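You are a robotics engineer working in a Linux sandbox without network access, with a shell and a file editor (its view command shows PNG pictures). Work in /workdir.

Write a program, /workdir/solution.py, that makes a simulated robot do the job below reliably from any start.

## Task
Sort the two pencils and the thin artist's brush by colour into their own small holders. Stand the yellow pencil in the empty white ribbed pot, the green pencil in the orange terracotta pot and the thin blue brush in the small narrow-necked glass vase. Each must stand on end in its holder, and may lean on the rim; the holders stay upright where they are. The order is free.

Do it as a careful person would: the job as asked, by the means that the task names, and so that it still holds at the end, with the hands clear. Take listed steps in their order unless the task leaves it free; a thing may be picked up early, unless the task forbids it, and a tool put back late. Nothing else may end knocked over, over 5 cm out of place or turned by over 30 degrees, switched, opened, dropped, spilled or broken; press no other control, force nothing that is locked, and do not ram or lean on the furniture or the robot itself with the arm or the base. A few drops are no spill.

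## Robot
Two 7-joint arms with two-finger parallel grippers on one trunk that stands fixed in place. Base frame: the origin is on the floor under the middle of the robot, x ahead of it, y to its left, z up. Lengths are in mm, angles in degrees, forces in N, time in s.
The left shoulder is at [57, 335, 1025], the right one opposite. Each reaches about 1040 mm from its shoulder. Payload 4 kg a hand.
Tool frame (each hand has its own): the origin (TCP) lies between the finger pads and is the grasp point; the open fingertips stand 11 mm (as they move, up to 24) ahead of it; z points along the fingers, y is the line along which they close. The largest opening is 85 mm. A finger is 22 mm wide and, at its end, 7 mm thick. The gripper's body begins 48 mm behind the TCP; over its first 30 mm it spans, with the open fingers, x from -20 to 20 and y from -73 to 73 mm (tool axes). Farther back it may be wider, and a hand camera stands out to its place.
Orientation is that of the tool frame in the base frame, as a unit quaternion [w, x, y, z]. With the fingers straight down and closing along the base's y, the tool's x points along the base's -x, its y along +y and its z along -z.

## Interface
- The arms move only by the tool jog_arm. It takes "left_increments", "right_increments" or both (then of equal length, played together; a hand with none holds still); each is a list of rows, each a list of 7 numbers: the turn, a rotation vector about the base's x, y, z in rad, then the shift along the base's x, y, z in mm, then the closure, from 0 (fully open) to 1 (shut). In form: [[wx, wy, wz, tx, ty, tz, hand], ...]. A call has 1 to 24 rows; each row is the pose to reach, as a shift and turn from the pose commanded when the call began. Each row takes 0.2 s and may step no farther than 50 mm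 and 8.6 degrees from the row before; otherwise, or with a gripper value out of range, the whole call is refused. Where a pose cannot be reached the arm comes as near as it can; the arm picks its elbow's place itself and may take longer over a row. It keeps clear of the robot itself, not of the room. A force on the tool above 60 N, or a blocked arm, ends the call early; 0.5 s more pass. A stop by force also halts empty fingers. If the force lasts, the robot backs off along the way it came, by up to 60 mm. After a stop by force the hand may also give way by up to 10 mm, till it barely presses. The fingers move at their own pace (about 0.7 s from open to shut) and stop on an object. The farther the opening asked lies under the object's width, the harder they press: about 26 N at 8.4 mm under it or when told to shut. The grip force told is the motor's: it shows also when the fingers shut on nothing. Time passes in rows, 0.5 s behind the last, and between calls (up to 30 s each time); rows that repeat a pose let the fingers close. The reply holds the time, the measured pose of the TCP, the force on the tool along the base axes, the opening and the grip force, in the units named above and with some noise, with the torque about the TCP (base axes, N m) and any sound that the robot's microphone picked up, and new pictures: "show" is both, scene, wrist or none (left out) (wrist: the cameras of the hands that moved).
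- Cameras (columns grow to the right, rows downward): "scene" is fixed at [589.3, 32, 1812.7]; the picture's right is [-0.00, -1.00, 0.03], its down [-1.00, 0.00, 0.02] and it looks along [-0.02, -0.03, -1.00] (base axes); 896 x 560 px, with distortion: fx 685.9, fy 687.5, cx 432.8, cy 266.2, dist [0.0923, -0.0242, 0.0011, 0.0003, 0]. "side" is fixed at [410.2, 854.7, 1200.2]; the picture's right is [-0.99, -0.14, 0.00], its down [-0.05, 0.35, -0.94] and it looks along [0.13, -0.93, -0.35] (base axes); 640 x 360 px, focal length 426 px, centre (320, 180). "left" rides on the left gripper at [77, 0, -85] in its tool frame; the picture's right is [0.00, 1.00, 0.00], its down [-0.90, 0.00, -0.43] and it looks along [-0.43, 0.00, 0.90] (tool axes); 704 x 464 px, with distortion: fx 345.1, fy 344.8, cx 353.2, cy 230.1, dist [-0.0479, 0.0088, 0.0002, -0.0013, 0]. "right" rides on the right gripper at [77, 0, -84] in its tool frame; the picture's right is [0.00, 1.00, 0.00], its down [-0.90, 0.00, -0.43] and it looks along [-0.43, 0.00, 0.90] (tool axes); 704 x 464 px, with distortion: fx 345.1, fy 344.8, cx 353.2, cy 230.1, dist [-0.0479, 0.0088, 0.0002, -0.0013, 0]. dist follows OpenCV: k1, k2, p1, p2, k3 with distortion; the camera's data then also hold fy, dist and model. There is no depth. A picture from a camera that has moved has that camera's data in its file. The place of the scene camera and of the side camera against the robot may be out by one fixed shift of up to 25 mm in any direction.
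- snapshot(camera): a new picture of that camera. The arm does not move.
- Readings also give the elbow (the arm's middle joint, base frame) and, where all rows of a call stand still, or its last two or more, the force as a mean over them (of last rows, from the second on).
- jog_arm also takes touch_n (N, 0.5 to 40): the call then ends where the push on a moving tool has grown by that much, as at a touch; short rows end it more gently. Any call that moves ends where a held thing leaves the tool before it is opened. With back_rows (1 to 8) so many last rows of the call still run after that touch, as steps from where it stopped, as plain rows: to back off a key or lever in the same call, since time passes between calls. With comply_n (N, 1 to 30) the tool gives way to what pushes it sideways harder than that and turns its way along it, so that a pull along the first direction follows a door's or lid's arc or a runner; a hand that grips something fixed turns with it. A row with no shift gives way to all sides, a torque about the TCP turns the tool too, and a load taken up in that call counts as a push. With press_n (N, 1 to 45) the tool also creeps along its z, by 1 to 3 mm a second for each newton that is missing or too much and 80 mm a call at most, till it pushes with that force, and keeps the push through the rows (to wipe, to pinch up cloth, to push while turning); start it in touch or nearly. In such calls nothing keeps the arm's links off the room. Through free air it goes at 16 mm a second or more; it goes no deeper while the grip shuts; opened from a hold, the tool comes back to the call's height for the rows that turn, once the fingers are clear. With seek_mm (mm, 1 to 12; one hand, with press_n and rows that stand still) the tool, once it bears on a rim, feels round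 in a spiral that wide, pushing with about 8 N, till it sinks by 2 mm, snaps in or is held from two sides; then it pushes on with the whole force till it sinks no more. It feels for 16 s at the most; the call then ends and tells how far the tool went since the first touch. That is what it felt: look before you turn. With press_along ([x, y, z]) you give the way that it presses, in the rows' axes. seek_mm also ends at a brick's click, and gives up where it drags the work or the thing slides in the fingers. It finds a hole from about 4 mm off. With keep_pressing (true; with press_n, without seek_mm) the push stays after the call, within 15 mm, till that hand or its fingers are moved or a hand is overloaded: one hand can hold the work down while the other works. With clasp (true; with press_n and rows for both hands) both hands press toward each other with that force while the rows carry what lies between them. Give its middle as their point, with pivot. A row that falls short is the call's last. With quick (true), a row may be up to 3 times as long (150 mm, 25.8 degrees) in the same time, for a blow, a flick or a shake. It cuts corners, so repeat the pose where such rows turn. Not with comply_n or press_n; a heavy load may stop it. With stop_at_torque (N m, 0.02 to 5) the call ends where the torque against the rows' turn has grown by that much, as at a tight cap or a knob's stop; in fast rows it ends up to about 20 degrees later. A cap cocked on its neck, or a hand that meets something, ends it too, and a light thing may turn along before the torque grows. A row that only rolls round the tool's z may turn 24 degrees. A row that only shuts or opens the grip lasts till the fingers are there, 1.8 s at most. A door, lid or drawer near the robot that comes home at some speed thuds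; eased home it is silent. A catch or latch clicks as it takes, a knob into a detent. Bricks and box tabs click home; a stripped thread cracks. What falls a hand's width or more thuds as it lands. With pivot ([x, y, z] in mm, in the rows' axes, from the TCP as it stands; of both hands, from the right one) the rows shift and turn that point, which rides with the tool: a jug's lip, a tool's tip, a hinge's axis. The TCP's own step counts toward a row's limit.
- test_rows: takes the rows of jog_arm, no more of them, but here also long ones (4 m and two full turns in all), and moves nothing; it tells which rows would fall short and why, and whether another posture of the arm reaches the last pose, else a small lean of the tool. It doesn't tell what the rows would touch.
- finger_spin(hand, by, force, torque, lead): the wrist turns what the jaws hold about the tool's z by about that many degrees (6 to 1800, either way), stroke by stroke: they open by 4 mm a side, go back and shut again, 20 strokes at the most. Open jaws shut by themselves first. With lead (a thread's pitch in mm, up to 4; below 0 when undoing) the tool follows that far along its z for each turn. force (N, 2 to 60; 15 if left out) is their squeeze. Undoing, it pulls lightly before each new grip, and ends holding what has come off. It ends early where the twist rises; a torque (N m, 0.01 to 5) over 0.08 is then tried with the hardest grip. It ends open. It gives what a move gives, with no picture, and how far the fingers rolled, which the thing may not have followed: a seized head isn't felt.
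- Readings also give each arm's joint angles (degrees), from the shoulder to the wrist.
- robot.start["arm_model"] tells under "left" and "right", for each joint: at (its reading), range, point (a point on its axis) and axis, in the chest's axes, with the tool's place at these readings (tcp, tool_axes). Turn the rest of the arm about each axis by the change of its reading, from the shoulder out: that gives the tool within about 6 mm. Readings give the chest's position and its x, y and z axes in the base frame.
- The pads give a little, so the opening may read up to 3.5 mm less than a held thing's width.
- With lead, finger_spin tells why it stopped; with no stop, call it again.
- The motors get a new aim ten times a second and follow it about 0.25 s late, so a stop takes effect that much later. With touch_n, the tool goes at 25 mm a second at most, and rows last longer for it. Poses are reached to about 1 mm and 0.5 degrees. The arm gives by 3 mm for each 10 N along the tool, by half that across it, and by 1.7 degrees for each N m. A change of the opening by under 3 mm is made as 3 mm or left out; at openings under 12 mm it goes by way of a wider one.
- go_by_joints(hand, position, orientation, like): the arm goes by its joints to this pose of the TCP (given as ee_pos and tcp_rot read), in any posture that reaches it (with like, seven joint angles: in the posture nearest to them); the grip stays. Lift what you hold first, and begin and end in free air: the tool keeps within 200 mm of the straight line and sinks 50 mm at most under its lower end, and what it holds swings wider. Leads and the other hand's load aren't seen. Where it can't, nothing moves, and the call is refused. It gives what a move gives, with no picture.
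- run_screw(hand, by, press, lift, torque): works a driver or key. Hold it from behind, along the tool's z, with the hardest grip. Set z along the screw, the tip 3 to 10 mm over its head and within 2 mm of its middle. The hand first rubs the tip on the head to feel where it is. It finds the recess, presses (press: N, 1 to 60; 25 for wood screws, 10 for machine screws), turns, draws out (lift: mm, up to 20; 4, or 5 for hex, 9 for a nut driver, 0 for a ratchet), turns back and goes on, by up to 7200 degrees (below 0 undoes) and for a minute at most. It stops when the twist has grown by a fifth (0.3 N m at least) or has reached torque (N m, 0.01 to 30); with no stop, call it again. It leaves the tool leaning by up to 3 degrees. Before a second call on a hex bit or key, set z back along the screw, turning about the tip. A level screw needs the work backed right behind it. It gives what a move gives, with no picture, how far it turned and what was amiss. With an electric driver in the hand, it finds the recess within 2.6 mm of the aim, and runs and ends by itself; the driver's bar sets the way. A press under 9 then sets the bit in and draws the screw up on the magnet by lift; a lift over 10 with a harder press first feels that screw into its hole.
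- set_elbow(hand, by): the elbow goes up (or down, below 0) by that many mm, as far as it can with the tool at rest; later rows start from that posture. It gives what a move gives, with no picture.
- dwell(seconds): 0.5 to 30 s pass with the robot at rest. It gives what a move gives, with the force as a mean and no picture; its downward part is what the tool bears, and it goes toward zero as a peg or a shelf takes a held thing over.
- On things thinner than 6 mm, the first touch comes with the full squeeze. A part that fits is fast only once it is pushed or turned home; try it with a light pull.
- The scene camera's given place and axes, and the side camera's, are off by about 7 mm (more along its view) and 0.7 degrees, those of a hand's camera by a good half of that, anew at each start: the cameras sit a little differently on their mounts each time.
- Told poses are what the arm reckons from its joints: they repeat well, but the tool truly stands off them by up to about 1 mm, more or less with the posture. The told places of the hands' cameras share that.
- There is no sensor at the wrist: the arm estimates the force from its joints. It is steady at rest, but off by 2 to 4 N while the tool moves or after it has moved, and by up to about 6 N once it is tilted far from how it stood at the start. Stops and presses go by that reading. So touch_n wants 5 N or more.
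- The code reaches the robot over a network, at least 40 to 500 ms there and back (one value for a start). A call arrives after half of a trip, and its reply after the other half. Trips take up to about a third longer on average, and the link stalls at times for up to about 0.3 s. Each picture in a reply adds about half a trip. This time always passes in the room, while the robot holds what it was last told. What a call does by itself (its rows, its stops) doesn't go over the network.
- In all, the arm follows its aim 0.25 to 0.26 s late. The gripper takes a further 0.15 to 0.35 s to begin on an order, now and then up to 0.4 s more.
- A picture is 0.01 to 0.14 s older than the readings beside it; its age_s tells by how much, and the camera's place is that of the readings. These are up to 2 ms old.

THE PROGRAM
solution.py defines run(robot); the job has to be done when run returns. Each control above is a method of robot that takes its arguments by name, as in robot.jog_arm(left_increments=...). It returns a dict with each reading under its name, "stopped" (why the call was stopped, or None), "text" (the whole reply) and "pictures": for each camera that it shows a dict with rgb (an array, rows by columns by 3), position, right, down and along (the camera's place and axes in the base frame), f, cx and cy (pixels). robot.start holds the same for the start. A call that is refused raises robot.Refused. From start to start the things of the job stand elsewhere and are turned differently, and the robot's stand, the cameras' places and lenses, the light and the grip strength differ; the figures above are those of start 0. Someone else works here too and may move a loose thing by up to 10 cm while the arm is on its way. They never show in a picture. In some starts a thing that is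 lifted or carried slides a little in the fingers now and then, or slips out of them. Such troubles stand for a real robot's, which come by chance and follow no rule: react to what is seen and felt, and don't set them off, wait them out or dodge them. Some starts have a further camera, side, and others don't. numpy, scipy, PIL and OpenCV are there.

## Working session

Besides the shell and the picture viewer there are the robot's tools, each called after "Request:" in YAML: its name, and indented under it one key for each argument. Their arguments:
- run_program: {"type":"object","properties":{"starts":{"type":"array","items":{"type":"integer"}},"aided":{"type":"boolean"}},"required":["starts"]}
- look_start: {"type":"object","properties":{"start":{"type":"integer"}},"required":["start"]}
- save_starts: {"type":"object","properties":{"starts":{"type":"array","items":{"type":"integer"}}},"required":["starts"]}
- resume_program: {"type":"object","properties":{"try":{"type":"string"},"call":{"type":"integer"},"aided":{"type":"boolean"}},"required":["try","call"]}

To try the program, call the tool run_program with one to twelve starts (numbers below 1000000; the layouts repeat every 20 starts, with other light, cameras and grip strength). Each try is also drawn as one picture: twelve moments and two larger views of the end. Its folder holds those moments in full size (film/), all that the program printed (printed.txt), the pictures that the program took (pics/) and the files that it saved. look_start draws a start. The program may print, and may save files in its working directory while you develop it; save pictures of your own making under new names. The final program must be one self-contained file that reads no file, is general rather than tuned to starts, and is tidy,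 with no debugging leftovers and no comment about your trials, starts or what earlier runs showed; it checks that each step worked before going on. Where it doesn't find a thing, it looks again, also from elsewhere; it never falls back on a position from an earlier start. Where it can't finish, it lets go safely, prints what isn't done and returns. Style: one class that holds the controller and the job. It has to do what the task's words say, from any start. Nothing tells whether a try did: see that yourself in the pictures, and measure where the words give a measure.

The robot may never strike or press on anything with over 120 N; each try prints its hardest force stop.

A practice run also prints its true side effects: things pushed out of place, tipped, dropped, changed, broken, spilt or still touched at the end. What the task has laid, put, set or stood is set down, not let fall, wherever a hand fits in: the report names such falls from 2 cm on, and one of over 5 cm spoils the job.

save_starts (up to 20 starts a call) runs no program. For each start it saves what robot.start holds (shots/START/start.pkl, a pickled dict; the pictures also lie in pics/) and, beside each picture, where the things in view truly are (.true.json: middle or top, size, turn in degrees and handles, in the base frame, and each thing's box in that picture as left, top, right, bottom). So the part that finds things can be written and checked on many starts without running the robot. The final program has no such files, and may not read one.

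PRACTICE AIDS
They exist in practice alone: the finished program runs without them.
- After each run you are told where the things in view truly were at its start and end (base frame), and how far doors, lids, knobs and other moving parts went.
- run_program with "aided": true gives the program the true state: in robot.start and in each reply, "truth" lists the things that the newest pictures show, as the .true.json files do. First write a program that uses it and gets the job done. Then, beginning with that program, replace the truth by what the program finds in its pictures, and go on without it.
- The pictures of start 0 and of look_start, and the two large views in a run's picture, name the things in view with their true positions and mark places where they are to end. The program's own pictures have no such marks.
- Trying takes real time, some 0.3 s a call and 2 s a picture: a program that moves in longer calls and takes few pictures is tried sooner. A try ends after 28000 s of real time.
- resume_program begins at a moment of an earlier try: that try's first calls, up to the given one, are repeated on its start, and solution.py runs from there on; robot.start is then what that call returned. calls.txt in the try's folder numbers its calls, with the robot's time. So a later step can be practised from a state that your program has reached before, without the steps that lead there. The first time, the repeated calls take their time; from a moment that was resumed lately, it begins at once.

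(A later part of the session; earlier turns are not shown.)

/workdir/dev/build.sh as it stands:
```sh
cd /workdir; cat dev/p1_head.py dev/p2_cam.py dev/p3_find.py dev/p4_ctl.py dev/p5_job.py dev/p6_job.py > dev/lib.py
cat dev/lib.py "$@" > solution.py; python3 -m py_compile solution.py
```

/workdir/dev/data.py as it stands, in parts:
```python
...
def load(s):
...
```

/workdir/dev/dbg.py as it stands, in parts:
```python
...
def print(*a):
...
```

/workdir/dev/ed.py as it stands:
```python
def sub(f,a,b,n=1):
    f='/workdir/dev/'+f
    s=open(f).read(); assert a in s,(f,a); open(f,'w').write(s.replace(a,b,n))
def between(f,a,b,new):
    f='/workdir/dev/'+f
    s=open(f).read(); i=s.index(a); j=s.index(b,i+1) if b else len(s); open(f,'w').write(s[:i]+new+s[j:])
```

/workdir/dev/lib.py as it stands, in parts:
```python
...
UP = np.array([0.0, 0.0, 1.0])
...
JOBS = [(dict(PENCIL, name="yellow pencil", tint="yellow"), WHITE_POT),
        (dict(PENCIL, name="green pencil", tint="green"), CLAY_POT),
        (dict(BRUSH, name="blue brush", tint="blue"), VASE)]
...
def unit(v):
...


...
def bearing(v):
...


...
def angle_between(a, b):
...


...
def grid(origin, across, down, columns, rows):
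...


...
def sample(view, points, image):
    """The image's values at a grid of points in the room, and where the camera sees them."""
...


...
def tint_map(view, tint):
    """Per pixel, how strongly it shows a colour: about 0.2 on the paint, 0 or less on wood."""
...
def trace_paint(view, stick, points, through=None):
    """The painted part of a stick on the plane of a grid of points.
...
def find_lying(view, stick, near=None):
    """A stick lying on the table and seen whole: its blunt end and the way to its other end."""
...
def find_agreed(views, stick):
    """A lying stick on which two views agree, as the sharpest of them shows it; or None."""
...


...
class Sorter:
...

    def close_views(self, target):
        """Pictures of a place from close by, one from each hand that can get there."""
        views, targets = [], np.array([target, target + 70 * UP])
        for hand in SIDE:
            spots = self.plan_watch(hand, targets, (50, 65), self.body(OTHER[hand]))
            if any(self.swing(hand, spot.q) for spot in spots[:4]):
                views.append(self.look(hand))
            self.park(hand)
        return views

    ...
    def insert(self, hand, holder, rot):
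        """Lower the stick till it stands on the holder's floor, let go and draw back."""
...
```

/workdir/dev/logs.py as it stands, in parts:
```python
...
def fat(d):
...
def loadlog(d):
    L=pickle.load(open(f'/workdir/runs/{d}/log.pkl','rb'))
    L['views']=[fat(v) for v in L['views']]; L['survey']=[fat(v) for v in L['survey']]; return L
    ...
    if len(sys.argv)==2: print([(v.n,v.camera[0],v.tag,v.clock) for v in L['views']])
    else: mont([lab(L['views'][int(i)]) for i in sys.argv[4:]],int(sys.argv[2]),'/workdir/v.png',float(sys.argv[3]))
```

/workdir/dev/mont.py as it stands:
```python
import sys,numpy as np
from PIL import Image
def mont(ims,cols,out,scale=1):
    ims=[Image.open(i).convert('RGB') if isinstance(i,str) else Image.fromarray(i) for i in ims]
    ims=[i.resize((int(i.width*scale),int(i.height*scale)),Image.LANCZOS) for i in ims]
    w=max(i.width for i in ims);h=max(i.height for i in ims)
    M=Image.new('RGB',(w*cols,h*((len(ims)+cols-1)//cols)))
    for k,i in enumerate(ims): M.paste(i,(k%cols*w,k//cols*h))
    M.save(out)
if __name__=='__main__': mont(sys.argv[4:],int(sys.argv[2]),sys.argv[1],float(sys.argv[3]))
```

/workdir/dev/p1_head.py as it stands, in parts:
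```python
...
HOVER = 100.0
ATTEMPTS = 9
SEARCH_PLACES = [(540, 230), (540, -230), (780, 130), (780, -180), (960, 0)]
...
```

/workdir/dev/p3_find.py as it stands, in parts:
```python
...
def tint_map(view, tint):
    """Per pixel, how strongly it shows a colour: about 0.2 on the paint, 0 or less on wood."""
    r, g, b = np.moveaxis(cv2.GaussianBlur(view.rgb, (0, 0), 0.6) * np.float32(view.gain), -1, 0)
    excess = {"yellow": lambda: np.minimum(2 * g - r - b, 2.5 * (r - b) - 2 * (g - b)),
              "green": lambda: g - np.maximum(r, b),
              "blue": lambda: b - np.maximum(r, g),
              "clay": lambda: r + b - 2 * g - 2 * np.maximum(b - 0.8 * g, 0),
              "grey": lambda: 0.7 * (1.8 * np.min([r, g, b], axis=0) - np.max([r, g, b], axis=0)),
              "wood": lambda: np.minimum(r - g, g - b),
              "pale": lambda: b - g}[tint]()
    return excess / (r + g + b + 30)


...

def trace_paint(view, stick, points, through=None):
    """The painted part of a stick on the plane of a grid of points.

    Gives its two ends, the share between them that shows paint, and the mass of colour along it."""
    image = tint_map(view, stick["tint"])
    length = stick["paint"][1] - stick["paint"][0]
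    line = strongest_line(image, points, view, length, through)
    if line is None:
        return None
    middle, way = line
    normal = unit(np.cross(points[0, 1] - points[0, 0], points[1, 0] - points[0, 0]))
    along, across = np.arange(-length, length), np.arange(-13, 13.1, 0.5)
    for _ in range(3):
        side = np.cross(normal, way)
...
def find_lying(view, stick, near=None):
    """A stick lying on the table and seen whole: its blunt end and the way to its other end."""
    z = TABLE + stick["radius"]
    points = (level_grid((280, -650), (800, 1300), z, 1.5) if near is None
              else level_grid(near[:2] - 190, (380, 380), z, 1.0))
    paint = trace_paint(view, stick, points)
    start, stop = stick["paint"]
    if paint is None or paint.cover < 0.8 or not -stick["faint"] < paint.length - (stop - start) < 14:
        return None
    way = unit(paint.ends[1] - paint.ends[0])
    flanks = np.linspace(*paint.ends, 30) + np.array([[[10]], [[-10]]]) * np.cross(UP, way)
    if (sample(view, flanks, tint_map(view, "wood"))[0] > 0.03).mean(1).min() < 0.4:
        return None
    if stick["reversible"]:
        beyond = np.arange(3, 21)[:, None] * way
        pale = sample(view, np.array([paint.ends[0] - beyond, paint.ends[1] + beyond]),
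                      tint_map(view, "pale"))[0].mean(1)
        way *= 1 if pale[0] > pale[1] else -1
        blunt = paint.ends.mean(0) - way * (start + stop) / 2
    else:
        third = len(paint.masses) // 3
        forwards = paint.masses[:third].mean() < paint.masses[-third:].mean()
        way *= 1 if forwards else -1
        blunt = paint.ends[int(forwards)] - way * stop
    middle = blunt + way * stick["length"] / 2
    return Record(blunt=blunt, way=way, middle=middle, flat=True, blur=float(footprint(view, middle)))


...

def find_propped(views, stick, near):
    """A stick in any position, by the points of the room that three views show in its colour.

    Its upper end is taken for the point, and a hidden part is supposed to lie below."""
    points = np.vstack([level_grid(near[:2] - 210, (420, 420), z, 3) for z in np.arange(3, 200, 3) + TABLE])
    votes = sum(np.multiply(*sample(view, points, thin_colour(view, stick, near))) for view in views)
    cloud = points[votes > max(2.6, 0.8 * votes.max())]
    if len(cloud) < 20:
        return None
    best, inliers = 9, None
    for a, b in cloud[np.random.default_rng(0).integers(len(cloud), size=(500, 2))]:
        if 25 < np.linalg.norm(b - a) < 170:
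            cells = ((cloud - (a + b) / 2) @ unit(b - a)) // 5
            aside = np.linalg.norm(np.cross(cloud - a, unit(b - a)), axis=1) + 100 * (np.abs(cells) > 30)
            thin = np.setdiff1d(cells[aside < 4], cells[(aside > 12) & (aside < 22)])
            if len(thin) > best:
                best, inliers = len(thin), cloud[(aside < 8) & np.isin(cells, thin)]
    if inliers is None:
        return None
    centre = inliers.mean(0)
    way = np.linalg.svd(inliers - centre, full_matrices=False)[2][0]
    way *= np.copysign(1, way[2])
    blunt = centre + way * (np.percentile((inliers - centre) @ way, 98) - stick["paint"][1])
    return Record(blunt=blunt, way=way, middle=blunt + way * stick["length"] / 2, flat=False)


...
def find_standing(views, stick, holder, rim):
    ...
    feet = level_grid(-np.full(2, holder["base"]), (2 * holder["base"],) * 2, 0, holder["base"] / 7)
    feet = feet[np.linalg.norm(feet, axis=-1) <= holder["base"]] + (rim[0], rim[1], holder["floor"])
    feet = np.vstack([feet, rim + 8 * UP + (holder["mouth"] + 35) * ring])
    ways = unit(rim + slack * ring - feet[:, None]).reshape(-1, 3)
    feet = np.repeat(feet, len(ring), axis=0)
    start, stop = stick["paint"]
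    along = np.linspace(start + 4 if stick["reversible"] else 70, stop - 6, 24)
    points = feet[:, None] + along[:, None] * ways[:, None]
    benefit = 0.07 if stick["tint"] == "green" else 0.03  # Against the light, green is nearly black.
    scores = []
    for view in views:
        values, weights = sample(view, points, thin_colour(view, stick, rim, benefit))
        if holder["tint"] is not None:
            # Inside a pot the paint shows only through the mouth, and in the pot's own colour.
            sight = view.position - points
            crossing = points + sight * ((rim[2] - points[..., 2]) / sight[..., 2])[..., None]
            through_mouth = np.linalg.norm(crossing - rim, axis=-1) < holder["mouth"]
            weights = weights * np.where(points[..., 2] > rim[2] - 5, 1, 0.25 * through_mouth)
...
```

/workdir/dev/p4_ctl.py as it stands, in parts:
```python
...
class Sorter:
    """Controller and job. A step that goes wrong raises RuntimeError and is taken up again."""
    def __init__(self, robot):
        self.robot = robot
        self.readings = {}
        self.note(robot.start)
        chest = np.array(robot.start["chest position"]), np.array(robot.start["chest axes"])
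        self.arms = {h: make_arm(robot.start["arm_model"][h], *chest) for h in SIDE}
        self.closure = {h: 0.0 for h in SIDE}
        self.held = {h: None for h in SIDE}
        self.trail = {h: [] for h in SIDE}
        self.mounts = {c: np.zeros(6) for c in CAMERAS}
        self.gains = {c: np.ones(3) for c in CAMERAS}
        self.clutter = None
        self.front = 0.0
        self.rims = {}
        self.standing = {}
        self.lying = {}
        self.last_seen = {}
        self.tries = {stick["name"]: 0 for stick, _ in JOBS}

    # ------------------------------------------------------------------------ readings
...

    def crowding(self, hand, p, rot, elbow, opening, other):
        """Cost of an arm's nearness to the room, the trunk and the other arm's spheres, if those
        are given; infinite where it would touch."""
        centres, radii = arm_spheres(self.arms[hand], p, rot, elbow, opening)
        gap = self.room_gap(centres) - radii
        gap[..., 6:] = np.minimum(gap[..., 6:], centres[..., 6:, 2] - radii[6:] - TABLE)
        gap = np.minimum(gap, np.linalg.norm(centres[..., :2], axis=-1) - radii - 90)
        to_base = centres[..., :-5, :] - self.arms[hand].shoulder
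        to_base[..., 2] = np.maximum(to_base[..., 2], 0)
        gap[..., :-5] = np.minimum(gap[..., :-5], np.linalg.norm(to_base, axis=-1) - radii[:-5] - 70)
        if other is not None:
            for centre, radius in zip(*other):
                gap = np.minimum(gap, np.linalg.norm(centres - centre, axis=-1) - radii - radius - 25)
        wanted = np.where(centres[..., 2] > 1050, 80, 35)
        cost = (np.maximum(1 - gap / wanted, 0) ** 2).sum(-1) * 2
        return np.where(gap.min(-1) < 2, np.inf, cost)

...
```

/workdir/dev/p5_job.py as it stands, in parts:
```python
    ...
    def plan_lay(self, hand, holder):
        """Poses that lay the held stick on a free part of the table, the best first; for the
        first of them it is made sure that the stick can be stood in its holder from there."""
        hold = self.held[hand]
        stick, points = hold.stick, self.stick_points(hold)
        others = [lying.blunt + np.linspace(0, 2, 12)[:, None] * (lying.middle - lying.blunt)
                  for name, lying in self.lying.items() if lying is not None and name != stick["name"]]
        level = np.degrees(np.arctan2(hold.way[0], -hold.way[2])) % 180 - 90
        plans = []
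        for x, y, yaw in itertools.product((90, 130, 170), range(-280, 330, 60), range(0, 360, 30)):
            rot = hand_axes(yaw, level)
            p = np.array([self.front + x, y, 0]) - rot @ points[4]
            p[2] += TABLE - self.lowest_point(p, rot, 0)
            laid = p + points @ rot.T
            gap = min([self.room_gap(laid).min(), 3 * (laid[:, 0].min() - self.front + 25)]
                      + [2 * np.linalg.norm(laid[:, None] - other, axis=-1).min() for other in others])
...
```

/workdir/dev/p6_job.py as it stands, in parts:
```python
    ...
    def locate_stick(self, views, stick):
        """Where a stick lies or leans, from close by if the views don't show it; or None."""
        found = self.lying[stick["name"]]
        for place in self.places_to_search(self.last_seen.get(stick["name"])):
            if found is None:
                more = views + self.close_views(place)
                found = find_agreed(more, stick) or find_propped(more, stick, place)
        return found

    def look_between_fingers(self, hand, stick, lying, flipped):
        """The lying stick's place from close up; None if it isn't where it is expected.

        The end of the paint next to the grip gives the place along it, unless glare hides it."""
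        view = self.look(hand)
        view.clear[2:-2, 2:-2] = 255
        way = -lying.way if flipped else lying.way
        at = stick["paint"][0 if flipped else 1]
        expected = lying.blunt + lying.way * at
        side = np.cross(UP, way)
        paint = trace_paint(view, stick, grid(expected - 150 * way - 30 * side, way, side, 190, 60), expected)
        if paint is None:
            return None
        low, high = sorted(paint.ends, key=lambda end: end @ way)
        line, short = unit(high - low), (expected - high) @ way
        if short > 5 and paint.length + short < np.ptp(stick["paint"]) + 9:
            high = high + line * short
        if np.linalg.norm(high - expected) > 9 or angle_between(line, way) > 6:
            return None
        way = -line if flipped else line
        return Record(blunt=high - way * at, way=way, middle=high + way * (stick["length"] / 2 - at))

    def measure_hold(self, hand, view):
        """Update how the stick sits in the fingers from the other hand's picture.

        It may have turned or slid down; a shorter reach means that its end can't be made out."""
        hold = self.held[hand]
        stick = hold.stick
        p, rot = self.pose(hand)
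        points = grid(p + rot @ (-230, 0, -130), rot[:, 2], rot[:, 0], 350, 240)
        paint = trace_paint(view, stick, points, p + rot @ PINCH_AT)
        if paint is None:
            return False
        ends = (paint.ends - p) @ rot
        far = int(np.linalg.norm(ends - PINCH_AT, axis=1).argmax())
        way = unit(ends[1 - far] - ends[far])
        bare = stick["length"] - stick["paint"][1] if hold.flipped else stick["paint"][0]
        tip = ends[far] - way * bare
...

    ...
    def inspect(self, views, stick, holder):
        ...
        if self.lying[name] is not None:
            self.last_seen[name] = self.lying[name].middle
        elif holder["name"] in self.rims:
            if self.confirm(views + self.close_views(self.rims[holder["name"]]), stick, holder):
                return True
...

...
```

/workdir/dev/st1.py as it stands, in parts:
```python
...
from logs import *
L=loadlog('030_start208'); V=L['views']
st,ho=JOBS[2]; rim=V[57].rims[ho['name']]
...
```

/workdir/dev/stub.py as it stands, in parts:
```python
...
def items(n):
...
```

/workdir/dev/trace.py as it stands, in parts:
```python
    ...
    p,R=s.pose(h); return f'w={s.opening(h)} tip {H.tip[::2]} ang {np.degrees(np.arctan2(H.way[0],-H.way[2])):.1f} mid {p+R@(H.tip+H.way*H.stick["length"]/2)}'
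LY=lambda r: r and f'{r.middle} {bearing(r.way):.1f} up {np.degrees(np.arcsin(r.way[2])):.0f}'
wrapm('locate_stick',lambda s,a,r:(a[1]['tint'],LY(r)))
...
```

```bash
cd /workdir && cat > dev/st4.py <<'E'
import sys; sys.path.insert(0,'/workdir/dev')
from logs import *
L=loadlog('030_start203'); V=L['views']; st=dict(JOBS[2][0],tint='pale')
lying=find_agreed(V[33:36],st); lying=find_lying(V[36],st,lying.middle); v=V[37]; v.clear[2:-2,2:-2]=255
pts=(lying.blunt+np.arange(0,220,6)[:,None]*lying.way)[None]
side=np.cross(UP,lying.way)
print(v.gain)
for t in ('blue','pale'):
    m=tint_map(v,t)
    print(t,(np.max([sample(v,pts+side*k,m)[0][0] for k in (-2,-1,0,1,2)],0)*100).astype(int))
    print('  fl',(np.max([sample(v,pts+side*k,m)[0][0] for k in (-11,11)],0)*100).astype(int))
print(sample(v,pts,v.rgb)[0][0][::3].tolist())
expected=lying.blunt+lying.way*164.5; way=lying.way
print(trace_paint(v, st, grid(expected - 150 * way - 30 * side, way, side, 190, 60), expected), expected)
E
python3 dev/st4.py; grep -l "not where it was seen" runs/02*/detail.txt runs/01[6-9]*/detail.txt | xargs grep -c "again: the [ybg][a-z]* [pb][a-z]* is not where"
```

```text
[0.9 1.  1. ]
blue [-14 -12 -10  -5  -4  -4  -4  -4  -3  -3  -3  -3  -3  -3  -3  -2  -2  -2  -2  -1  -1  -1   0   2   0   0   1  -2   0   0   0   0   0 -11 -16 -14 -12]
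  fl [-14 -15 -15 -17 -17 -17 -17 -16 -16 -15 -16 -18 -19 -19 -20 -21 -21 -20 -20 -19 -19 -19 -18 -18 -17 -16 -15 -15 -13 -12 -13 -13 -15 -16 -19 -20 -23]
pale [-9 -9 -6 -3 -1 -1  0  0  0  0  1  1  1  1  1  1  1  1  1  2  2  2  2  5  3  3  3  0  0  0  0  0  0 -4 -7 -7 -5]
  fl [ -9  -9  -9  -9  -9  -9  -9 -10  -9  -9  -9  -9 -10 -10 -10 -10 -10  -8  -9  -9  -8  -8  -8  -8  -7  -6  -7  -6  -5  -4  -5  -4  -6  -6  -8  -7  -9]
[[255, 210, 145], [255, 225, 201], [253, 211, 203], [245, 201, 203], [236, 192, 194], [223, 180, 185], [202, 165, 169], [179, 147, 153], [132, 115, 124], [143, 131, 119], [173, 161, 151], [180, 127, 86], [194, 130, 73]]
None [670.3  80.1 764.6]
runs/022_start26/detail.txt:1
runs/022_start35/detail.txt:1
runs/023_start101/detail.txt:1
runs/023_start107/detail.txt:0
runs/027_start116/detail.txt:1
runs/027_start118/detail.txt:1
runs/027_start122/detail.txt:1
runs/027_start129/detail.txt:1
runs/028_start113/detail.txt:1
runs/016_start12/detail.txt:1
runs/016_start13/detail.txt:1
runs/016_start9/detail.txt:1
runs/017_start11/detail.txt:1
runs/017_start15/detail.txt:1
runs/017_start18/detail.txt:1
runs/018_start17/detail.txt:1
runs/018_start24/detail.txt:1
runs/018_start29/detail.txt:1
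runs/018_start35/detail.txt:1
```

```bash
cd /workdir && grep -n "locate_stick" runs/0[12]*/detail.txt | grep -v "up 0'" | grep -v "up -0'" | grep " up " | cut -c1-170; cat dev/awkward.py | head -40; cat > dev/e1.py <<'E'
import sys; sys.path.insert(0,'/workdir/dev')
from ed import *
sub('p3_find.py','''              "blue": lambda: b - np.maximum(r, g),
''','''              "blue": lambda: b - g,
''')
sub('p3_find.py','''              "wood": lambda: np.minimum(r - g, g - b),
              "pale": lambda: b - g}[tint]()''','''              "wood": lambda: np.minimum(r - g, g - b)}[tint]()''')
sub('p3_find.py','''        pale = sample(view, np.array([paint.ends[0] - beyond, paint.ends[1] + beyond]),
                      tint_map(view, "pale"))[0].mean(1)
        way *= 1 if pale[0] > pale[1] else -1
''','''        cool = sample(view, np.array([paint.ends[0] - beyond, paint.ends[1] + beyond]),
                      tint_map(view, "blue"))[0].mean(1)
        way *= 1 if cool[0] > cool[1] else -1  # The ferrule is cooler in colour than the point.
''')
sub('p3_find.py','''def trace_paint(view, stick, points, through=None):
    """The painted part of a stick on the plane of a grid of points.

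    Gives its two ends, the share between them that shows paint, and the mass of colour along it."""
    image = tint_map(view, stick["tint"])
''','''def trace_paint(view, stick, points, through=None, benefit=0.0):
    """The painted part of a stick on the plane of a grid of points; benefit is added to the tint.

    Gives its two ends, the share between them that shows paint, and the mass of colour along it."""
    image = tint_map(view, stick["tint"]) + benefit
''')
sub('p3_find.py','''    benefit = 0.07 if stick["tint"] == "green" else 0.03  # Against the light, green is nearly black.
''','''    # Against the light green is nearly black, and behind glass blue is pale.
    benefit = {"yellow": 0.03, "green": 0.07, "blue": 0.05}[stick["tint"]]
''')
sub('p3_find.py','''def find_propped(views, stick, near):
    """A stick in any position, by the points of the room that three views show in its colour.

    Its upper end is taken for the point, and a hidden part is supposed to lie below."""
''','''def find_propped(views, stick, near, earlier):
    """A stick in any position, by the points of the room that three views show in its colour.

    Colour that the earlier views showed there too belongs to something else. The stick's upper
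    end is taken for its point, and a hidden part is supposed to lie below."""
''')
sub('p3_find.py','''    cloud = points[votes > max(2.6, 0.8 * votes.max())]
''','''    tinted = [cv2.dilate(tint_map(view, stick["tint"]), np.ones((5, 5))) for view in earlier]
    votes *= sum(np.multiply(*sample(view, points, image)) > 0.04 for view, image in zip(earlier, tinted)) < 2
    cloud = points[votes > max(2.6, 0.8 * votes.max())]
''')
sub('p6_job.py','''find_propped(more, stick, place)''','''find_propped(more, stick, place, earlier)''')
sub('p6_job.py','''        found = self.lying[stick["name"]]
        for place''','''        found, earlier = self.lying[stick["name"]], self.first_views.get(stick["name"], [])
        for place''')
sub('p6_job.py','''            self.last_seen[name] = self.lying[name].middle
''','''            self.last_seen[name] = self.lying[name].middle
            self.first_views.setdefault(name, views)
''')
sub('p4_ctl.py','''        self.last_seen = {}
''','''        self.last_seen = {}
        self.first_views = {}
''')
between('p6_job.py','''        paint = trace_paint(view, stick, grid(expected''','''        if np.linalg.norm(high - expected) > 9''','''        points = grid(expected - 150 * way - 30 * side, way, side, 190, 60)
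        plain = trace_paint(view, stick, points, expected)
        paint = plain or trace_paint(view, stick, points, expected, benefit=0.08)
        if paint is None:
            return None
        low, high = sorted(paint.ends, key=lambda end: end @ way)
        line, short = unit(high - low), (expected - high) @ way
        if plain is None or (short > 5 and paint.length + short < np.ptp(stick["paint"]) + 9):
            high = high + line * short
''')
E
python3 dev/e1.py && sh dev/build.sh dev/dbg.py dev/trace.py && cat > dev/st5.py <<'E'
import sys,glob,pickle,os; sys.path.insert(0,'/workdir/dev')
from logs import *
from multiprocessing import Pool
def one(d):
    L=loadlog(os.path.basename(d)); V=L['views']; out=[]; ly={}; nm=os.path.basename(d); ov=None
    for i,v in enumerate(V):
        if v.tag=='overview' and v.camera=='scene': ov=V[i-2:i+1]; ly={}
        if v.tag in('pick','look_between_fingers'):
            if not ly: ly={s['name']:(s,find_agreed(ov,s)) for s,_ in JOBS}
            p,rot=v.poses[v.camera]
            C=[(np.linalg.norm((p-(l.blunt+l.way*a))[:2]),k,f) for k,(s,l) in ly.items() if l is not None for a,f in ((s['grip'],False),(s['length']-s['grip'],True))]
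            if not C or min(C)[0]>25: continue
            _,k,f=min(C); s,l=ly[k]
            if v.tag=='pick':
                r=find_lying(v,s,l.middle)
                if r is not None and np.linalg.norm(r.middle-l.middle)<15: ly[k]=(s,r)
            else:
                r=Sorter.look_between_fingers(Record(look=lambda h:v),v.camera,s,l,f)
                out.append((nm,v.n,s['tint'],V[i+1].tag,None if r is None else (round(float((r.middle-l.middle)@l.way),1),round(float(np.cross(r.middle-l.middle,l.way)[2]),1),round(angle_between(r.way,l.way),1))))
    return out
if __name__=='__main__':
    D=[d for d in sorted(glob.glob('/workdir/runs/0*')) if os.path.exists(d+'/log.pkl') and os.path.basename(d)>'016']
    R=sum(Pool(2).map(one,D),[]); print(len(R))
    print(np.percentile([r[4] for r in R if r[4]],[0,5,50,95,100],axis=0).T.round(1).tolist())
    for r in R:
        if r[4] is None or r[0]=='030_start203' or abs(r[4][0])>5: print(r)
E
time python3 dev/st5.py
```

```text
runs/013_start3/detail.txt:29: 255.0 locate_stick ('yellow', '[829.4  37.3 848.5] 16.4 up 77')
runs/016_start12/detail.txt:64: 485.8 locate_stick ('blue', '[575.4   6.9 764.8] 11.9 up 3')
runs/016_start13/detail.txt:68: 454.3 locate_stick ('blue', '[ 567.7 -107.5  765.1] 166.6 up 1')
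runs/017_start15/detail.txt:55: 427.1 locate_stick ('blue', '[ 657.4 -125.3  765.6] -121.1 up 1')
runs/017_start15/detail.txt:93: 682.6 locate_stick ('blue', '[557.6 -99.  766.5] -60.5 up 1')
runs/017_start15/detail.txt:122: 863.9 locate_stick ('blue', '[ 557.6 -101.1  766.4] -59.4 up 1')
runs/017_start15/detail.txt:224: 1525.9 locate_stick ('blue', '[557.5 -99.1 766.3] -60.1 up 1')
runs/017_start17/detail.txt:68: 495.2 locate_stick ('green', '[837.8 -85.3 847.7] -115.4 up 78')
runs/017_start18/detail.txt:52: 344.2 locate_stick ('blue', '[577.5 -80.1 765.2] -0.0 up 1')

_work=Sorter.work
def take(s,k,holder):
    stick=JOBS[k][0]
    for _ in range(5):
        try:
            s.free_hands(); views=s.overview(); s.inspect(views,*JOBS[k]); pl=s.locate_stick(views,stick)
            plan=s.reach_for(s.plan_pick(stick,pl,holder)); s.pick(stick,pl,plan); return plan.hand
        except RuntimeError as e: print('setup',e)
def level_at(s,h,mid):
    H=s.held[h]; lev=np.degrees(np.arctan2(H.way[0],-H.way[2]))-90
    rot=np.array([hand_axes(y,lev) for y in range(0,360,20)]); p=mid-rot@s.stick_points(H)[4]
    q,c=s.rate(h,[(p+60*UP,rot,8),(p+10*UP,rot,8)]); i=np.argmin(c+(((q[0]-s.joints(h))/150)**2).sum(-1))
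    s.swing(h,q[0,i]); return p[i],rot[i]
def awork(s):
    s.survey(); mode=int(s.rims['glass vase'][0]>600)
    try:
        h=take(s,0,CLAY_POT if mode else WHITE_POT)
        if mode:
            s.stand(h,CLAY_POT); s.standing.clear(); s.clutter0=1
        else:
            p,rot=level_at(s,h,s.rims['white ribbed pot']+(0,0,7)); s.glide(h,(p,rot),step=5); s.held[h]=None; s.last_seen['yellow pencil']=p; s.withdraw(h,PINCH)
            h=take(s,2,VASE)
            p,rot=level_at(s,h,s.rims['terracotta pot']+(-75,0,25)); s.glide(h,(p,rot),step=5); s.held[h]=None; s.last_seen['blue brush']=p; s.withdraw(h,PINCH)
    except RuntimeError as e: print('setup failed',e)
    print('=========== set up',mode); _work(s)
Sorter.work=awork
240
[[-4.5, -3.0, -1.0, 1.5, 2.9], [-2.8, -1.1, 0.3, 1.5, 3.4], [0.0, 0.0, 0.2, 1.5, 2.5]]
('016_start12', 50, 'blue', 'overview', None)
('016_start13', 19, 'yellow', 'overview', None)
('016_start9', 17, 'yellow', 'overview', None)
('017_start11', 19, 'yellow', 'overview', None)
('017_start15', 31, 'green', 'overview', None)
('017_start15', 39, 'green', 'overview', None)
('017_start15', 46, 'green', 'overview', None)
('017_start18', 19, 'yellow', 'overview', None)
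('018_start17', 34, 'blue', 'overview', None)
('018_start24', 26, 'green', 'overview', None)
('018_start29', 29, 'green', 'overview', None)
('018_start35', 25, 'green', 'overview', None)
('022_start26', 17, 'yellow', 'overview', None)
('022_start35', 17, 'yellow', 'overview', None)
('023_start101', 17, 'yellow', 'overview', None)
('027_start116', 21, 'yellow', 'overview', None)
('027_start118', 21, 'yellow', 'overview', None)
('027_start122', 21, 'yellow', 'overview', None)
('028_start113', 34, 'green', 'overview', None)
('030_start203', 21, 'yellow', 'aim', (-3.5, 0.2, 1.1))
('030_start203', 29, 'green', 'aim', (0.5, -0.0, 0.1))
('030_start203', 37, 'blue', 'overview', (0.0, -0.3, 0.6))
('030_start203', 42, 'blue', 'overview', (0.0, -0.3, 0.7))
('030_start203', 47, 'blue', 'overview', (0.0, -0.0, 0.5))
('030_start203', 52, 'blue', 'overview', (0.0, 0.0, 0.5))
('030_start203', 60, 'blue', 'overview', (-1.5, 0.1, 0.2))
('030_start203', 65, 'blue', 'aim', (-1.0, 0.2, 0.2))
real	1m43.054s
user	3m3.264s
sys	0m9.125s
```

```bash
cd /workdir && cat > dev/st6.py <<'E'
import sys; sys.path.insert(0,'/workdir/dev')
from logs import *
C=[('016_start12',50),('017_start15',31),('017_start15',39),('017_start15',46),('018_start17',34),('018_start24',26),('018_start29',29),('018_start35',25),('028_start113',34),('027_start116',21),('027_start118',21),('027_start122',21)]
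ims=[]
for d,i in C:
    v=fat(pickle.load(open(f'/workdir/runs/{d}/log.pkl','rb'))['views'][i]); im=v.rgb.copy(); cv2.putText(im,f'{d} {i}',(4,24),0,.9,(255,255,0),2); ims.append(im)
mont(ims,4,'/workdir/v.png',.55)
LY=lambda r: r and f'{r.middle} {bearing(r.way):.1f} up {np.degrees(np.arcsin(r.way[2])):.0f}'
V=loadlog('030_start208')['views']
for a,b,near in ((71,86,(780,-180)),(88,103,(780,-180)),(71,78,(518,-447)),(71,82,(540,-230)),(71,84,(780,130))):
    more=V[a:a+3]+V[b:b+2]
    print(near,[LY(find_propped(more,JOBS[2][0],np.array(near+(820.,)),e)) for e in ([],V[17:20])])
for d,k in (('013_start3',0),('016_start12',2),('016_start13',2),('017_start15',2),('017_start17',1),('017_start18',2)):
    V=loadlog(d)['views']; o=[i for i,v in enumerate(V) if v.tag=='overview' and v.camera=='scene']
    T=[l for l in open(f'/workdir/runs/{d}/detail.txt')]
    for j,l in enumerate(T):
        if 'locate_stick' in l and ' up ' in l and "up 0'" not in l and "up -0'" not in l and 'close_views' in T[j-1]:
            near,idx=eval(T[j-1].split('close_views')[1],{'array':np.array}); i=max(x for x in o if x<idx[0])
            more=V[i-2:i+1]+[V[x] for x in idx]
            print(d,l.split('locate_stick')[1].strip(),[LY(find_propped(more,JOBS[k][0],near,e)) for e in ([],V[o[0]-2:o[0]+1])],LY(find_agreed(more,JOBS[k][0])))
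E
python3 dev/st6.py
```

```text
(780, -180) [None, '[ 763.6 -229.2  759.2] -150.2 up 52']
(780, -180) [None, None]
(518, -447) ['[ 524.  -465.1  873.1] -136.4 up 84', '[ 524.  -465.1  873.1] -136.4 up 84']
(540, -230) [None, None]
(780, 130) [None, None]
013_start3 ('yellow', '[829.4  37.3 848.5] 16.4 up 77') ['[829.4  37.3 848.5] 16.4 up 77', '[829.4  37.3 848.5] 16.4 up 77'] None
016_start12 ('blue', '[575.4   6.9 764.8] 11.9 up 3') ['[577.3   7.9 764.8] 10.4 up 3', '[577.3   7.9 764.8] 10.4 up 3'] [577.6  11.  764.6] 5.4 up 0
016_start13 ('blue', '[ 567.7 -107.5  765.1] 166.6 up 1') ['[ 567.1 -107.4  765.7] 166.7 up 1', None] [ 564.2 -106.7  764.6] 167.0 up -0
017_start15 ('blue', '[ 657.4 -125.3  765.6] -121.1 up 1') ['[ 656.8 -126.   765.6] -120.6 up 1', None] [ 657.5 -126.5  764.6] -120.8 up -0
017_start15 ('blue', '[557.6 -99.  766.5] -60.5 up 1') ['[557.7 -99.  767.4] -60.5 up 1', '[557.6 -98.9 767.5] -60.6 up 2'] [ 559.7 -102.7  764.6] -61.1 up 0
017_start15 ('blue', '[ 557.6 -101.1  766.4] -59.4 up 1') ['[ 557.5 -100.9  767.5] -59.7 up 1', '[ 557.  -100.1  767.5] -60.0 up 1'] [ 558.7 -103.3  764.6] -60.1 up 0
017_start15 ('blue', '[557.5 -99.1 766.3] -60.1 up 1') ['[557.3 -98.  767.3] -59.8 up 2', '[557.6 -99.1 767.1] -60.0 up 1'] [ 559.3 -102.5  764.6] -60.7 up 0
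017_start17 ('green', '[837.8 -85.3 847.7] -115.4 up 78') ['[837.8 -85.3 847.7] -115.4 up 78', '[837.8 -85.3 847.7] -115.4 up 78'] None
017_start18 ('blue', '[577.5 -80.1 765.2] -0.0 up 1') ['[577.5 -80.1 766. ] 0.2 up 1', None] [580.5 -80.4 764.6] -0.1 up 0
```

View /workdir/v.png

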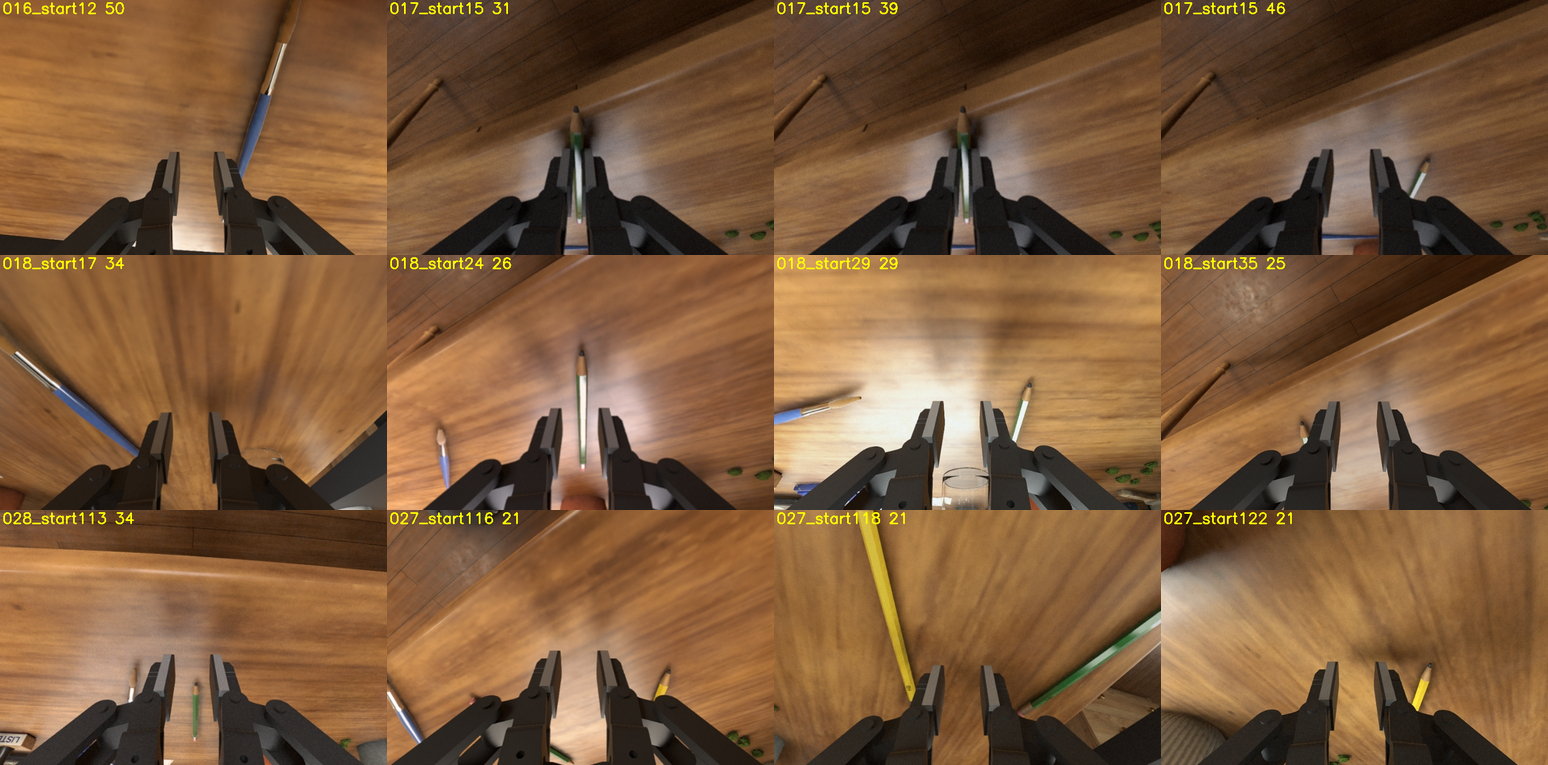

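```bash
cd /workdir && cat > dev/st7.py <<'E'
import sys,glob,pickle,os; sys.path.insert(0,'/workdir/dev')
from logs import *
from multiprocessing import Pool
def one(d):
    V=loadlog(os.path.basename(d))['views']; out=[]; nm=os.path.basename(d)
    o=[i for i,v in enumerate(V) if v.tag=='overview' and v.camera=='scene']
    pairs=[i for i,v in enumerate(V[:-1]) if v.tag=='close_views' and v.camera=='left' and V[i+1].tag=='close_views' and V[i+1].camera=='right']
    for b in pairs[:(12 if '208' in d else 2)]:
        i=max(x for x in o if x<b); more=V[i-2:i+1]+V[b:b+2]
        v=V[b]; near=v.position+v.axes[:,2]*(820-v.position[2])/v.axes[2,2]
        for s,h in JOBS:
            l=find_agreed(more,s); rim=v.rims.get(h['name'])
            true=l.middle if l is not None else rim
            r=[find_propped(more,s,near,e) for e in ([],V[o[0]-2:o[0]+1])]
            out.append((nm,b,s['tint'],l is not None,['-' if x is None else 'ok' if np.linalg.norm((x.middle-true)[:2])<70 else f'FP{x.middle.round()}' for x in r]))
    return out
if __name__=='__main__':
    D=[d for d in sorted(glob.glob('/workdir/runs/0*')) if os.path.exists(d+'/log.pkl') and os.path.basename(d)>'022']
    R=sum(Pool(2).map(one,D),[]); print(len(R))
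    import collections; print(collections.Counter((r[2],r[4][0][:2],r[4][1][:2]) for r in R))
    for r in R:
        if 'FP' in str(r[4]): print(r)
E
time python3 dev/st7.py
```

```text
93
Counter({('green', '-', '-'): 26, ('blue', '-', '-'): 24, ('yellow', 'FP', 'FP'): 10, ('yellow', '-', '-'): 10, ('yellow', 'ok', 'ok'): 4, ('green', 'ok', 'ok'): 3, ('blue', 'ok', 'ok'): 3, ('yellow', '-', 'FP'): 3, ('blue', 'ok', '-'): 2, ('yellow', 'FP', '-'): 2, ('blue', '-', 'FP'): 2, ('green', 'FP', 'ok'): 1, ('green', 'ok', '-'): 1, ('yellow', 'FP', 'ok'): 1, ('yellow', 'ok', 'FP'): 1})
('023_start105', 32, 'yellow', False, ['FP[774.  13. 849.]', 'FP[774.  13. 849.]'])
('023_start105', 47, 'yellow', False, ['FP[772.  13. 849.]', 'FP[772.  13. 849.]'])
('023_start108', 18, 'yellow', True, ['FP[536. 243. 766.]', 'FP[739. 411. 824.]'])
('027_start119', 20, 'green', True, ['FP[506. -61. 765.]', 'ok'])
('027_start122', 48, 'yellow', False, ['FP[715. -83. 812.]', 'ok'])
('027_start128', 48, 'yellow', False, ['FP[ 654. -627.  789.]', '-'])
('028_start111', 20, 'yellow', True, ['-', 'FP[694. 256. 817.]'])
('028_start111', 22, 'yellow', True, ['ok', 'FP[683. 300. 812.]'])
('028_start149', 20, 'blue', True, ['-', 'FP[ 853. -167.  851.]'])
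('028_start149', 22, 'yellow', True, ['-', 'FP[657. 367. 853.]'])
('030_start203', 75, 'yellow', False, ['FP[ 829. -523.  852.]', 'FP[ 829. -523.  852.]'])
('030_start208', 20, 'yellow', True, ['FP[695. 223. 767.]', '-'])
('030_start208', 22, 'yellow', True, ['FP[534. 240. 766.]', 'FP[737. 412. 826.]'])
('030_start208', 40, 'yellow', False, ['FP[ 720. -127.  847.]', 'FP[ 720. -127.  847.]'])
('030_start208', 45, 'yellow', False, ['FP[ 720. -127.  847.]', 'FP[ 720. -127.  847.]'])
('030_start208', 55, 'yellow', False, ['FP[ 721. -127.  849.]', 'FP[ 721. -127.  849.]'])
('030_start208', 55, 'blue', False, ['-', 'FP[ 736. -235.  821.]'])
('030_start208', 61, 'yellow', False, ['-', 'FP[737. 411. 826.]'])
('030_start208', 63, 'yellow', False, ['FP[ 716. -124.  827.]', 'FP[ 716. -124.  827.]'])
('030_start208', 67, 'yellow', False, ['FP[ 719. -127.  844.]', 'FP[ 719. -127.  844.]'])
real	1m55.764s
user	2m28.871s
sys	0m14.820s
```

```bash
cd /workdir && cat > dev/e2.py <<'E'
import sys; sys.path.insert(0,'/workdir/dev')
from ed import *
sub('p3_find.py','''def find_propped(views, stick, near, earlier):
    """A stick in any position, by the points of the room that three views show in its colour.

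    Colour that the earlier views showed there too belongs to something else. The stick's upper
    end is taken for its point, and a hidden part is supposed to lie below."""
''','''def find_propped(views, stick, near, others):
    """A stick in any position, by the points of the room that three views show in its colour,
    away from the other sticks.

    Its upper end is taken for the point, and a hidden part is supposed to lie below."""
''')
between('p3_find.py','''    tinted = [cv2.dilate(tint_map''','''    if len(cloud) < 20''','''    cloud = points[votes > max(2.6, 0.8 * votes.max())]
    for other in others:
        cloud = cloud[np.linalg.norm(cloud[:, None] - other, axis=-1).min(1) > 16]
''')
sub('p6_job.py','''find_propped(more, stick, place, earlier)''','''find_propped(more, stick, place, self.other_sticks(stick))''')
sub('p6_job.py','''        found, earlier = self.lying[stick["name"]], self.first_views.get(stick["name"], [])
''','''        found = self.lying[stick["name"]]
''')
sub('p6_job.py','''            self.first_views.setdefault(name, views)
''','')
sub('p4_ctl.py','''        self.first_views = {}
''','')
sub('p4_ctl.py','''    def crowding(self''','''    def other_sticks(self, stick):
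        """Points along each of the other sticks, as it lies or stands."""
        ends = {name: (lying.blunt, 2 * lying.middle - lying.blunt)
                for name, lying in self.lying.items() if lying is not None}
        ends.update(self.standing)
        return [np.linspace(*pair, 20) for name, pair in ends.items() if name != stick["name"]]

    def crowding(self''')
between('p5_job.py','''        others = [lying.blunt''','''        level = np.degrees''','''        others = self.other_sticks(stick)
''')
between('p6_job.py','''        plain = trace_paint(view''','''    def measure_hold''','''        for benefit in (0, 0.08):
            paint = trace_paint(view, stick, points, expected, benefit)
            if paint is None:
                continue
            low, high = sorted(paint.ends, key=lambda end: end @ way)
            line, short = unit(high - low), (expected - high) @ way
            partly = paint.length + short < np.ptp(stick["paint"]) + 9
            if partly and short > (-40 if benefit else 5):
                high = high + line * short
            if np.linalg.norm(high - expected) < 9 and angle_between(line, way) < 6:
                way = -line if flipped else line
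                return Record(blunt=high - way * at, way=way, middle=high + way * (stick["length"] / 2 - at))
        return None

''')
sub('p6_job.py','''        The end of the paint next to the grip gives the place along it, unless glare hides it."""''','''        The end of the paint next to the grip gives the place along it. Where glare hides that
        end or pales the paint, the stick's line alone is taken."""''')
E
python3 dev/e2.py && sh dev/build.sh dev/dbg.py dev/trace.py && time python3 dev/st5.py
```

```text
240
[[-4.5, -3.0, -1.0, 1.5, 2.9], [-2.8, -1.2, 0.3, 1.5, 3.4], [0.0, 0.0, 0.2, 1.5, 2.5]]
('016_start12', 50, 'blue', 'overview', None)
('016_start13', 19, 'yellow', 'overview', None)
('016_start9', 17, 'yellow', 'overview', None)
('017_start11', 19, 'yellow', 'overview', None)
('017_start15', 31, 'green', 'overview', None)
('017_start15', 39, 'green', 'overview', None)
('017_start15', 46, 'green', 'overview', None)
('017_start18', 19, 'yellow', 'overview', None)
('018_start17', 34, 'blue', 'overview', None)
('018_start24', 26, 'green', 'overview', None)
('018_start29', 29, 'green', 'overview', None)
('018_start35', 25, 'green', 'overview', None)
('022_start26', 17, 'yellow', 'overview', None)
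('022_start35', 17, 'yellow', 'overview', None)
('023_start101', 17, 'yellow', 'overview', None)
('027_start116', 21, 'yellow', 'overview', None)
('027_start118', 21, 'yellow', 'overview', None)
('027_start122', 21, 'yellow', 'overview', None)
('028_start113', 34, 'green', 'overview', None)
('030_start203', 21, 'yellow', 'aim', (-3.5, 0.2, 1.1))
('030_start203', 29, 'green', 'aim', (0.5, -0.0, 0.1))
('030_start203', 37, 'blue', 'overview', None)
('030_start203', 42, 'blue', 'overview', None)
('030_start203', 47, 'blue', 'overview', None)
('030_start203', 52, 'blue', 'overview', None)
('030_start203', 60, 'blue', 'overview', (-1.5, 0.1, 0.2))
('030_start203', 65, 'blue', 'aim', (-1.0, 0.2, 0.2))
real	1m42.444s
user	3m4.542s
sys	0m8.196s
```

```bash
cd /workdir && cat > dev/st8.py <<'E'
import sys; sys.path.insert(0,'/workdir/dev')
from logs import *
for d,i,k in (('030_start203',37,2),('018_start24',26,1),('017_start15',31,1),('028_start113',34,1)):
    V=loadlog(d)['views']; o=max(j for j in range(i) if V[j].tag=='overview' and V[j].camera=='scene'); s=JOBS[k][0]
    l=find_agreed(V[o-2:o+1],s); l=find_lying(V[i-1],s,l.middle) or l; v=V[i]; v.clear[2:-2,2:-2]=255
    way=l.way; expected=l.blunt+way*s['paint'][1]; side=np.cross(UP,way)
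    points = grid(expected - 150 * way - 30 * side, way, side, 190, 60)
    for b in (0,.04,.08):
        p=trace_paint(v,s,points,expected,b)
        print(d,b,p and (((p.ends-expected)@np.c_[way,side]).round(1).tolist(),round(p.length),round(p.cover,2)))
    pts=(l.blunt+np.arange(0,200,6)[:,None]*way)[None]; m=tint_map(v,s['tint'])
    print((np.max([sample(v,pts+side*k,m)[0][0] for k in range(-4,5)],0)*100).astype(int))
    print((np.max([sample(v,pts+side*k,m)[0][0] for k in (-11,11)],0)*100).astype(int))
E
python3 dev/st8.py
```

```text
030_start203 0 None
030_start203 0.04 ([[-146.5, -0.7], [54.5, 1.3]], 201, np.float64(1.0))
030_start203 0.08 ([[-150.0, -0.7], [62.0, 1.4]], 212, np.float64(0.97))
[-9 -9 -6 -3 -1 -1  0  0  0  0  1  1  1  1  1  1  1  1  1  2  2  2  2  5  3  3  3  0  0  0  0  0  0 -1]
[ -9  -9  -9  -9  -9  -9  -9 -10  -9  -9  -9  -9 -10 -10 -10 -10 -10  -8  -9  -9  -8  -8  -8  -8  -7  -6  -7  -6  -5  -4  -5  -4  -6  -6]
018_start24 0 ([[-150.0, -0.3], [-98.0, 0.0]], 52, np.float64(1.0))
018_start24 0.04 ([[-159.5, -0.4], [-85.5, 0.3]], 74, np.float64(0.92))
018_start24 0.08 ([[-160.2, -0.3], [-86.2, 0.2]], 74, np.float64(0.88))
[ -2   0   0   7   8   5   5   5   3   2   1   0   1   1   0   0   1   1   2   2   2   2   3   3   6   6   4  -3  -5  -1  -7  -7 -10 -11]
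[ -6  -5  -5  -4  -4  -4  -3  -3  -3  -3  -2  -2  -2  -1  -1  -1  -1  -1  -1  -1  -1  -2  -1  -1  -2  -2  -2  -4  -6  -7  -8  -9 -10 -10]
017_start15 0 ([[-152.0, -0.6], [-86.0, 0.9]], 66, np.float64(0.87))
017_start15 0.04 ([[-154.5, -0.6], [-86.5, 0.9]], 68, np.float64(0.88))
017_start15 0.08 ([[-154.5, -0.6], [-86.5, 0.9]], 68, np.float64(0.91))
[  0   0   2   3   2   2   3   4   4   3   3   2   1   1   1   2   2   2   1   0   0   1   2  13  15  15  -5  -5  -9  -1 -11 -12 -13 -14]
[ -2  -3  -3  -1   0  -1   0   0   0   0   0   0   0  -1   0   0   0   0  -1  -1  -1   0   0  -1  -2  -3  -4  -5  -6 -11 -11 -13 -14 -15]
028_start113 0 ([[-239.0, -2.9], [-101.0, -3.3]], 138, np.float64(1.0))
028_start113 0.04 ([[-244.0, -2.9], [-100.0, -3.3]], 144, np.float64(1.0))
028_start113 0.08 None
[  7   8   9   9   9  10  10  11  11  10   1  -5  -4  -5  -5  -5  -5  -5  -5  -5  -4  -5  -5  -5  -6  -6  -6  -7  -8  -9 -10 -10  -6 -13]
[ -5  -6  -6  -6  -6  -6  -6  -5  -6  -6  -5  -5  -5  -5  -5  -5  -5  -5  -4  -4  -5  -5  -5  -5  -6  -6  -8  -9 -10  -9 -11 -11  -7 -12]
```

```bash
cd /workdir && cat > dev/e3.py <<'E'
import sys; sys.path.insert(0,'/workdir/dev')
from ed import *
between('p6_job.py','''        for benefit in (0, 0.08):''','''    def measure_hold''','''        plain = trace_paint(view, stick, points, expected)
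        paint = plain or trace_paint(view, stick, points, expected, benefit=0.08)
        if paint is None:
            return None
        low, high = sorted(paint.ends, key=lambda end: end @ way)
        line, short = unit(high - low), (expected - high) @ way
        if (plain is None or short > 5) and paint.length + short < np.ptp(stick["paint"]) + 25:
            high = high + line * short
        if np.linalg.norm(high - expected) > 9 or angle_between(line, way) > 6:
            return None
        way = -line if flipped else line
        return Record(blunt=high - way * at, way=way, middle=high + way * (stick["length"] / 2 - at))

''')
sub('p1_head.py','ATTEMPTS = 9','ATTEMPTS = 14')
E
python3 dev/e3.py && sh dev/build.sh dev/dbg.py dev/trace.py && time python3 dev/st5.py; grep -n "ATTEMPTS\|self.tries" dev/p*.py
```

```text
240
[[-4.5, -3.0, -1.0, 1.5, 2.9], [-2.8, -1.1, 0.2, 1.5, 3.4], [0.0, 0.0, 0.2, 1.5, 2.5]]
('016_start12', 50, 'blue', 'overview', None)
('016_start13', 19, 'yellow', 'overview', None)
('016_start9', 17, 'yellow', 'overview', None)
('017_start11', 19, 'yellow', 'overview', None)
('017_start15', 46, 'green', 'overview', None)
('017_start18', 19, 'yellow', 'overview', None)
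('018_start17', 34, 'blue', 'overview', None)
('018_start29', 29, 'green', 'overview', None)
('018_start35', 25, 'green', 'overview', None)
('022_start26', 17, 'yellow', 'overview', None)
('022_start35', 17, 'yellow', 'overview', None)
('023_start101', 17, 'yellow', 'overview', None)
('027_start116', 21, 'yellow', 'overview', None)
('027_start118', 21, 'yellow', 'overview', None)
('027_start122', 21, 'yellow', 'overview', None)
('028_start113', 34, 'green', 'overview', None)
('030_start203', 21, 'yellow', 'aim', (-3.5, 0.2, 1.1))
('030_start203', 29, 'green', 'aim', (0.5, -0.0, 0.1))
('030_start203', 37, 'blue', 'overview', (0.0, -0.3, 0.6))
('030_start203', 42, 'blue', 'overview', (0.0, -0.3, 0.7))
('030_start203', 47, 'blue', 'overview', (0.0, -0.0, 0.5))
('030_start203', 52, 'blue', 'overview', (0.0, 0.0, 0.5))
('030_start203', 60, 'blue', 'overview', (-1.5, 0.1, 0.2))
('030_start203', 65, 'blue', 'aim', (-1.0, 0.2, 0.2))
dev/p1_head.py:34:ATTEMPTS = 14
dev/p4_ctl.py:29:        self.tries = {stick["name"]: 0 for stick, _ in JOBS}
dev/p6_job.py:306:        attempt = self.tries[stick["name"]]
dev/p6_job.py:308:        self.tries[stick["name"]] += 1 if place else ATTEMPTS // 2 + 1
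dev/p6_job.py:342:        for _ in range(len(JOBS) * ATTEMPTS + 3):
dev/p6_job.py:349:                left = [job for job in undone if self.tries[job[0]["name"]] < ATTEMPTS]
dev/p6_job.py:352:                self.sort(views, *min(left, key=lambda job: self.tries[job[0]["name"]] // 3))
real	1m42.:00s
user	3m2.741s
sys	0m9.027s
```

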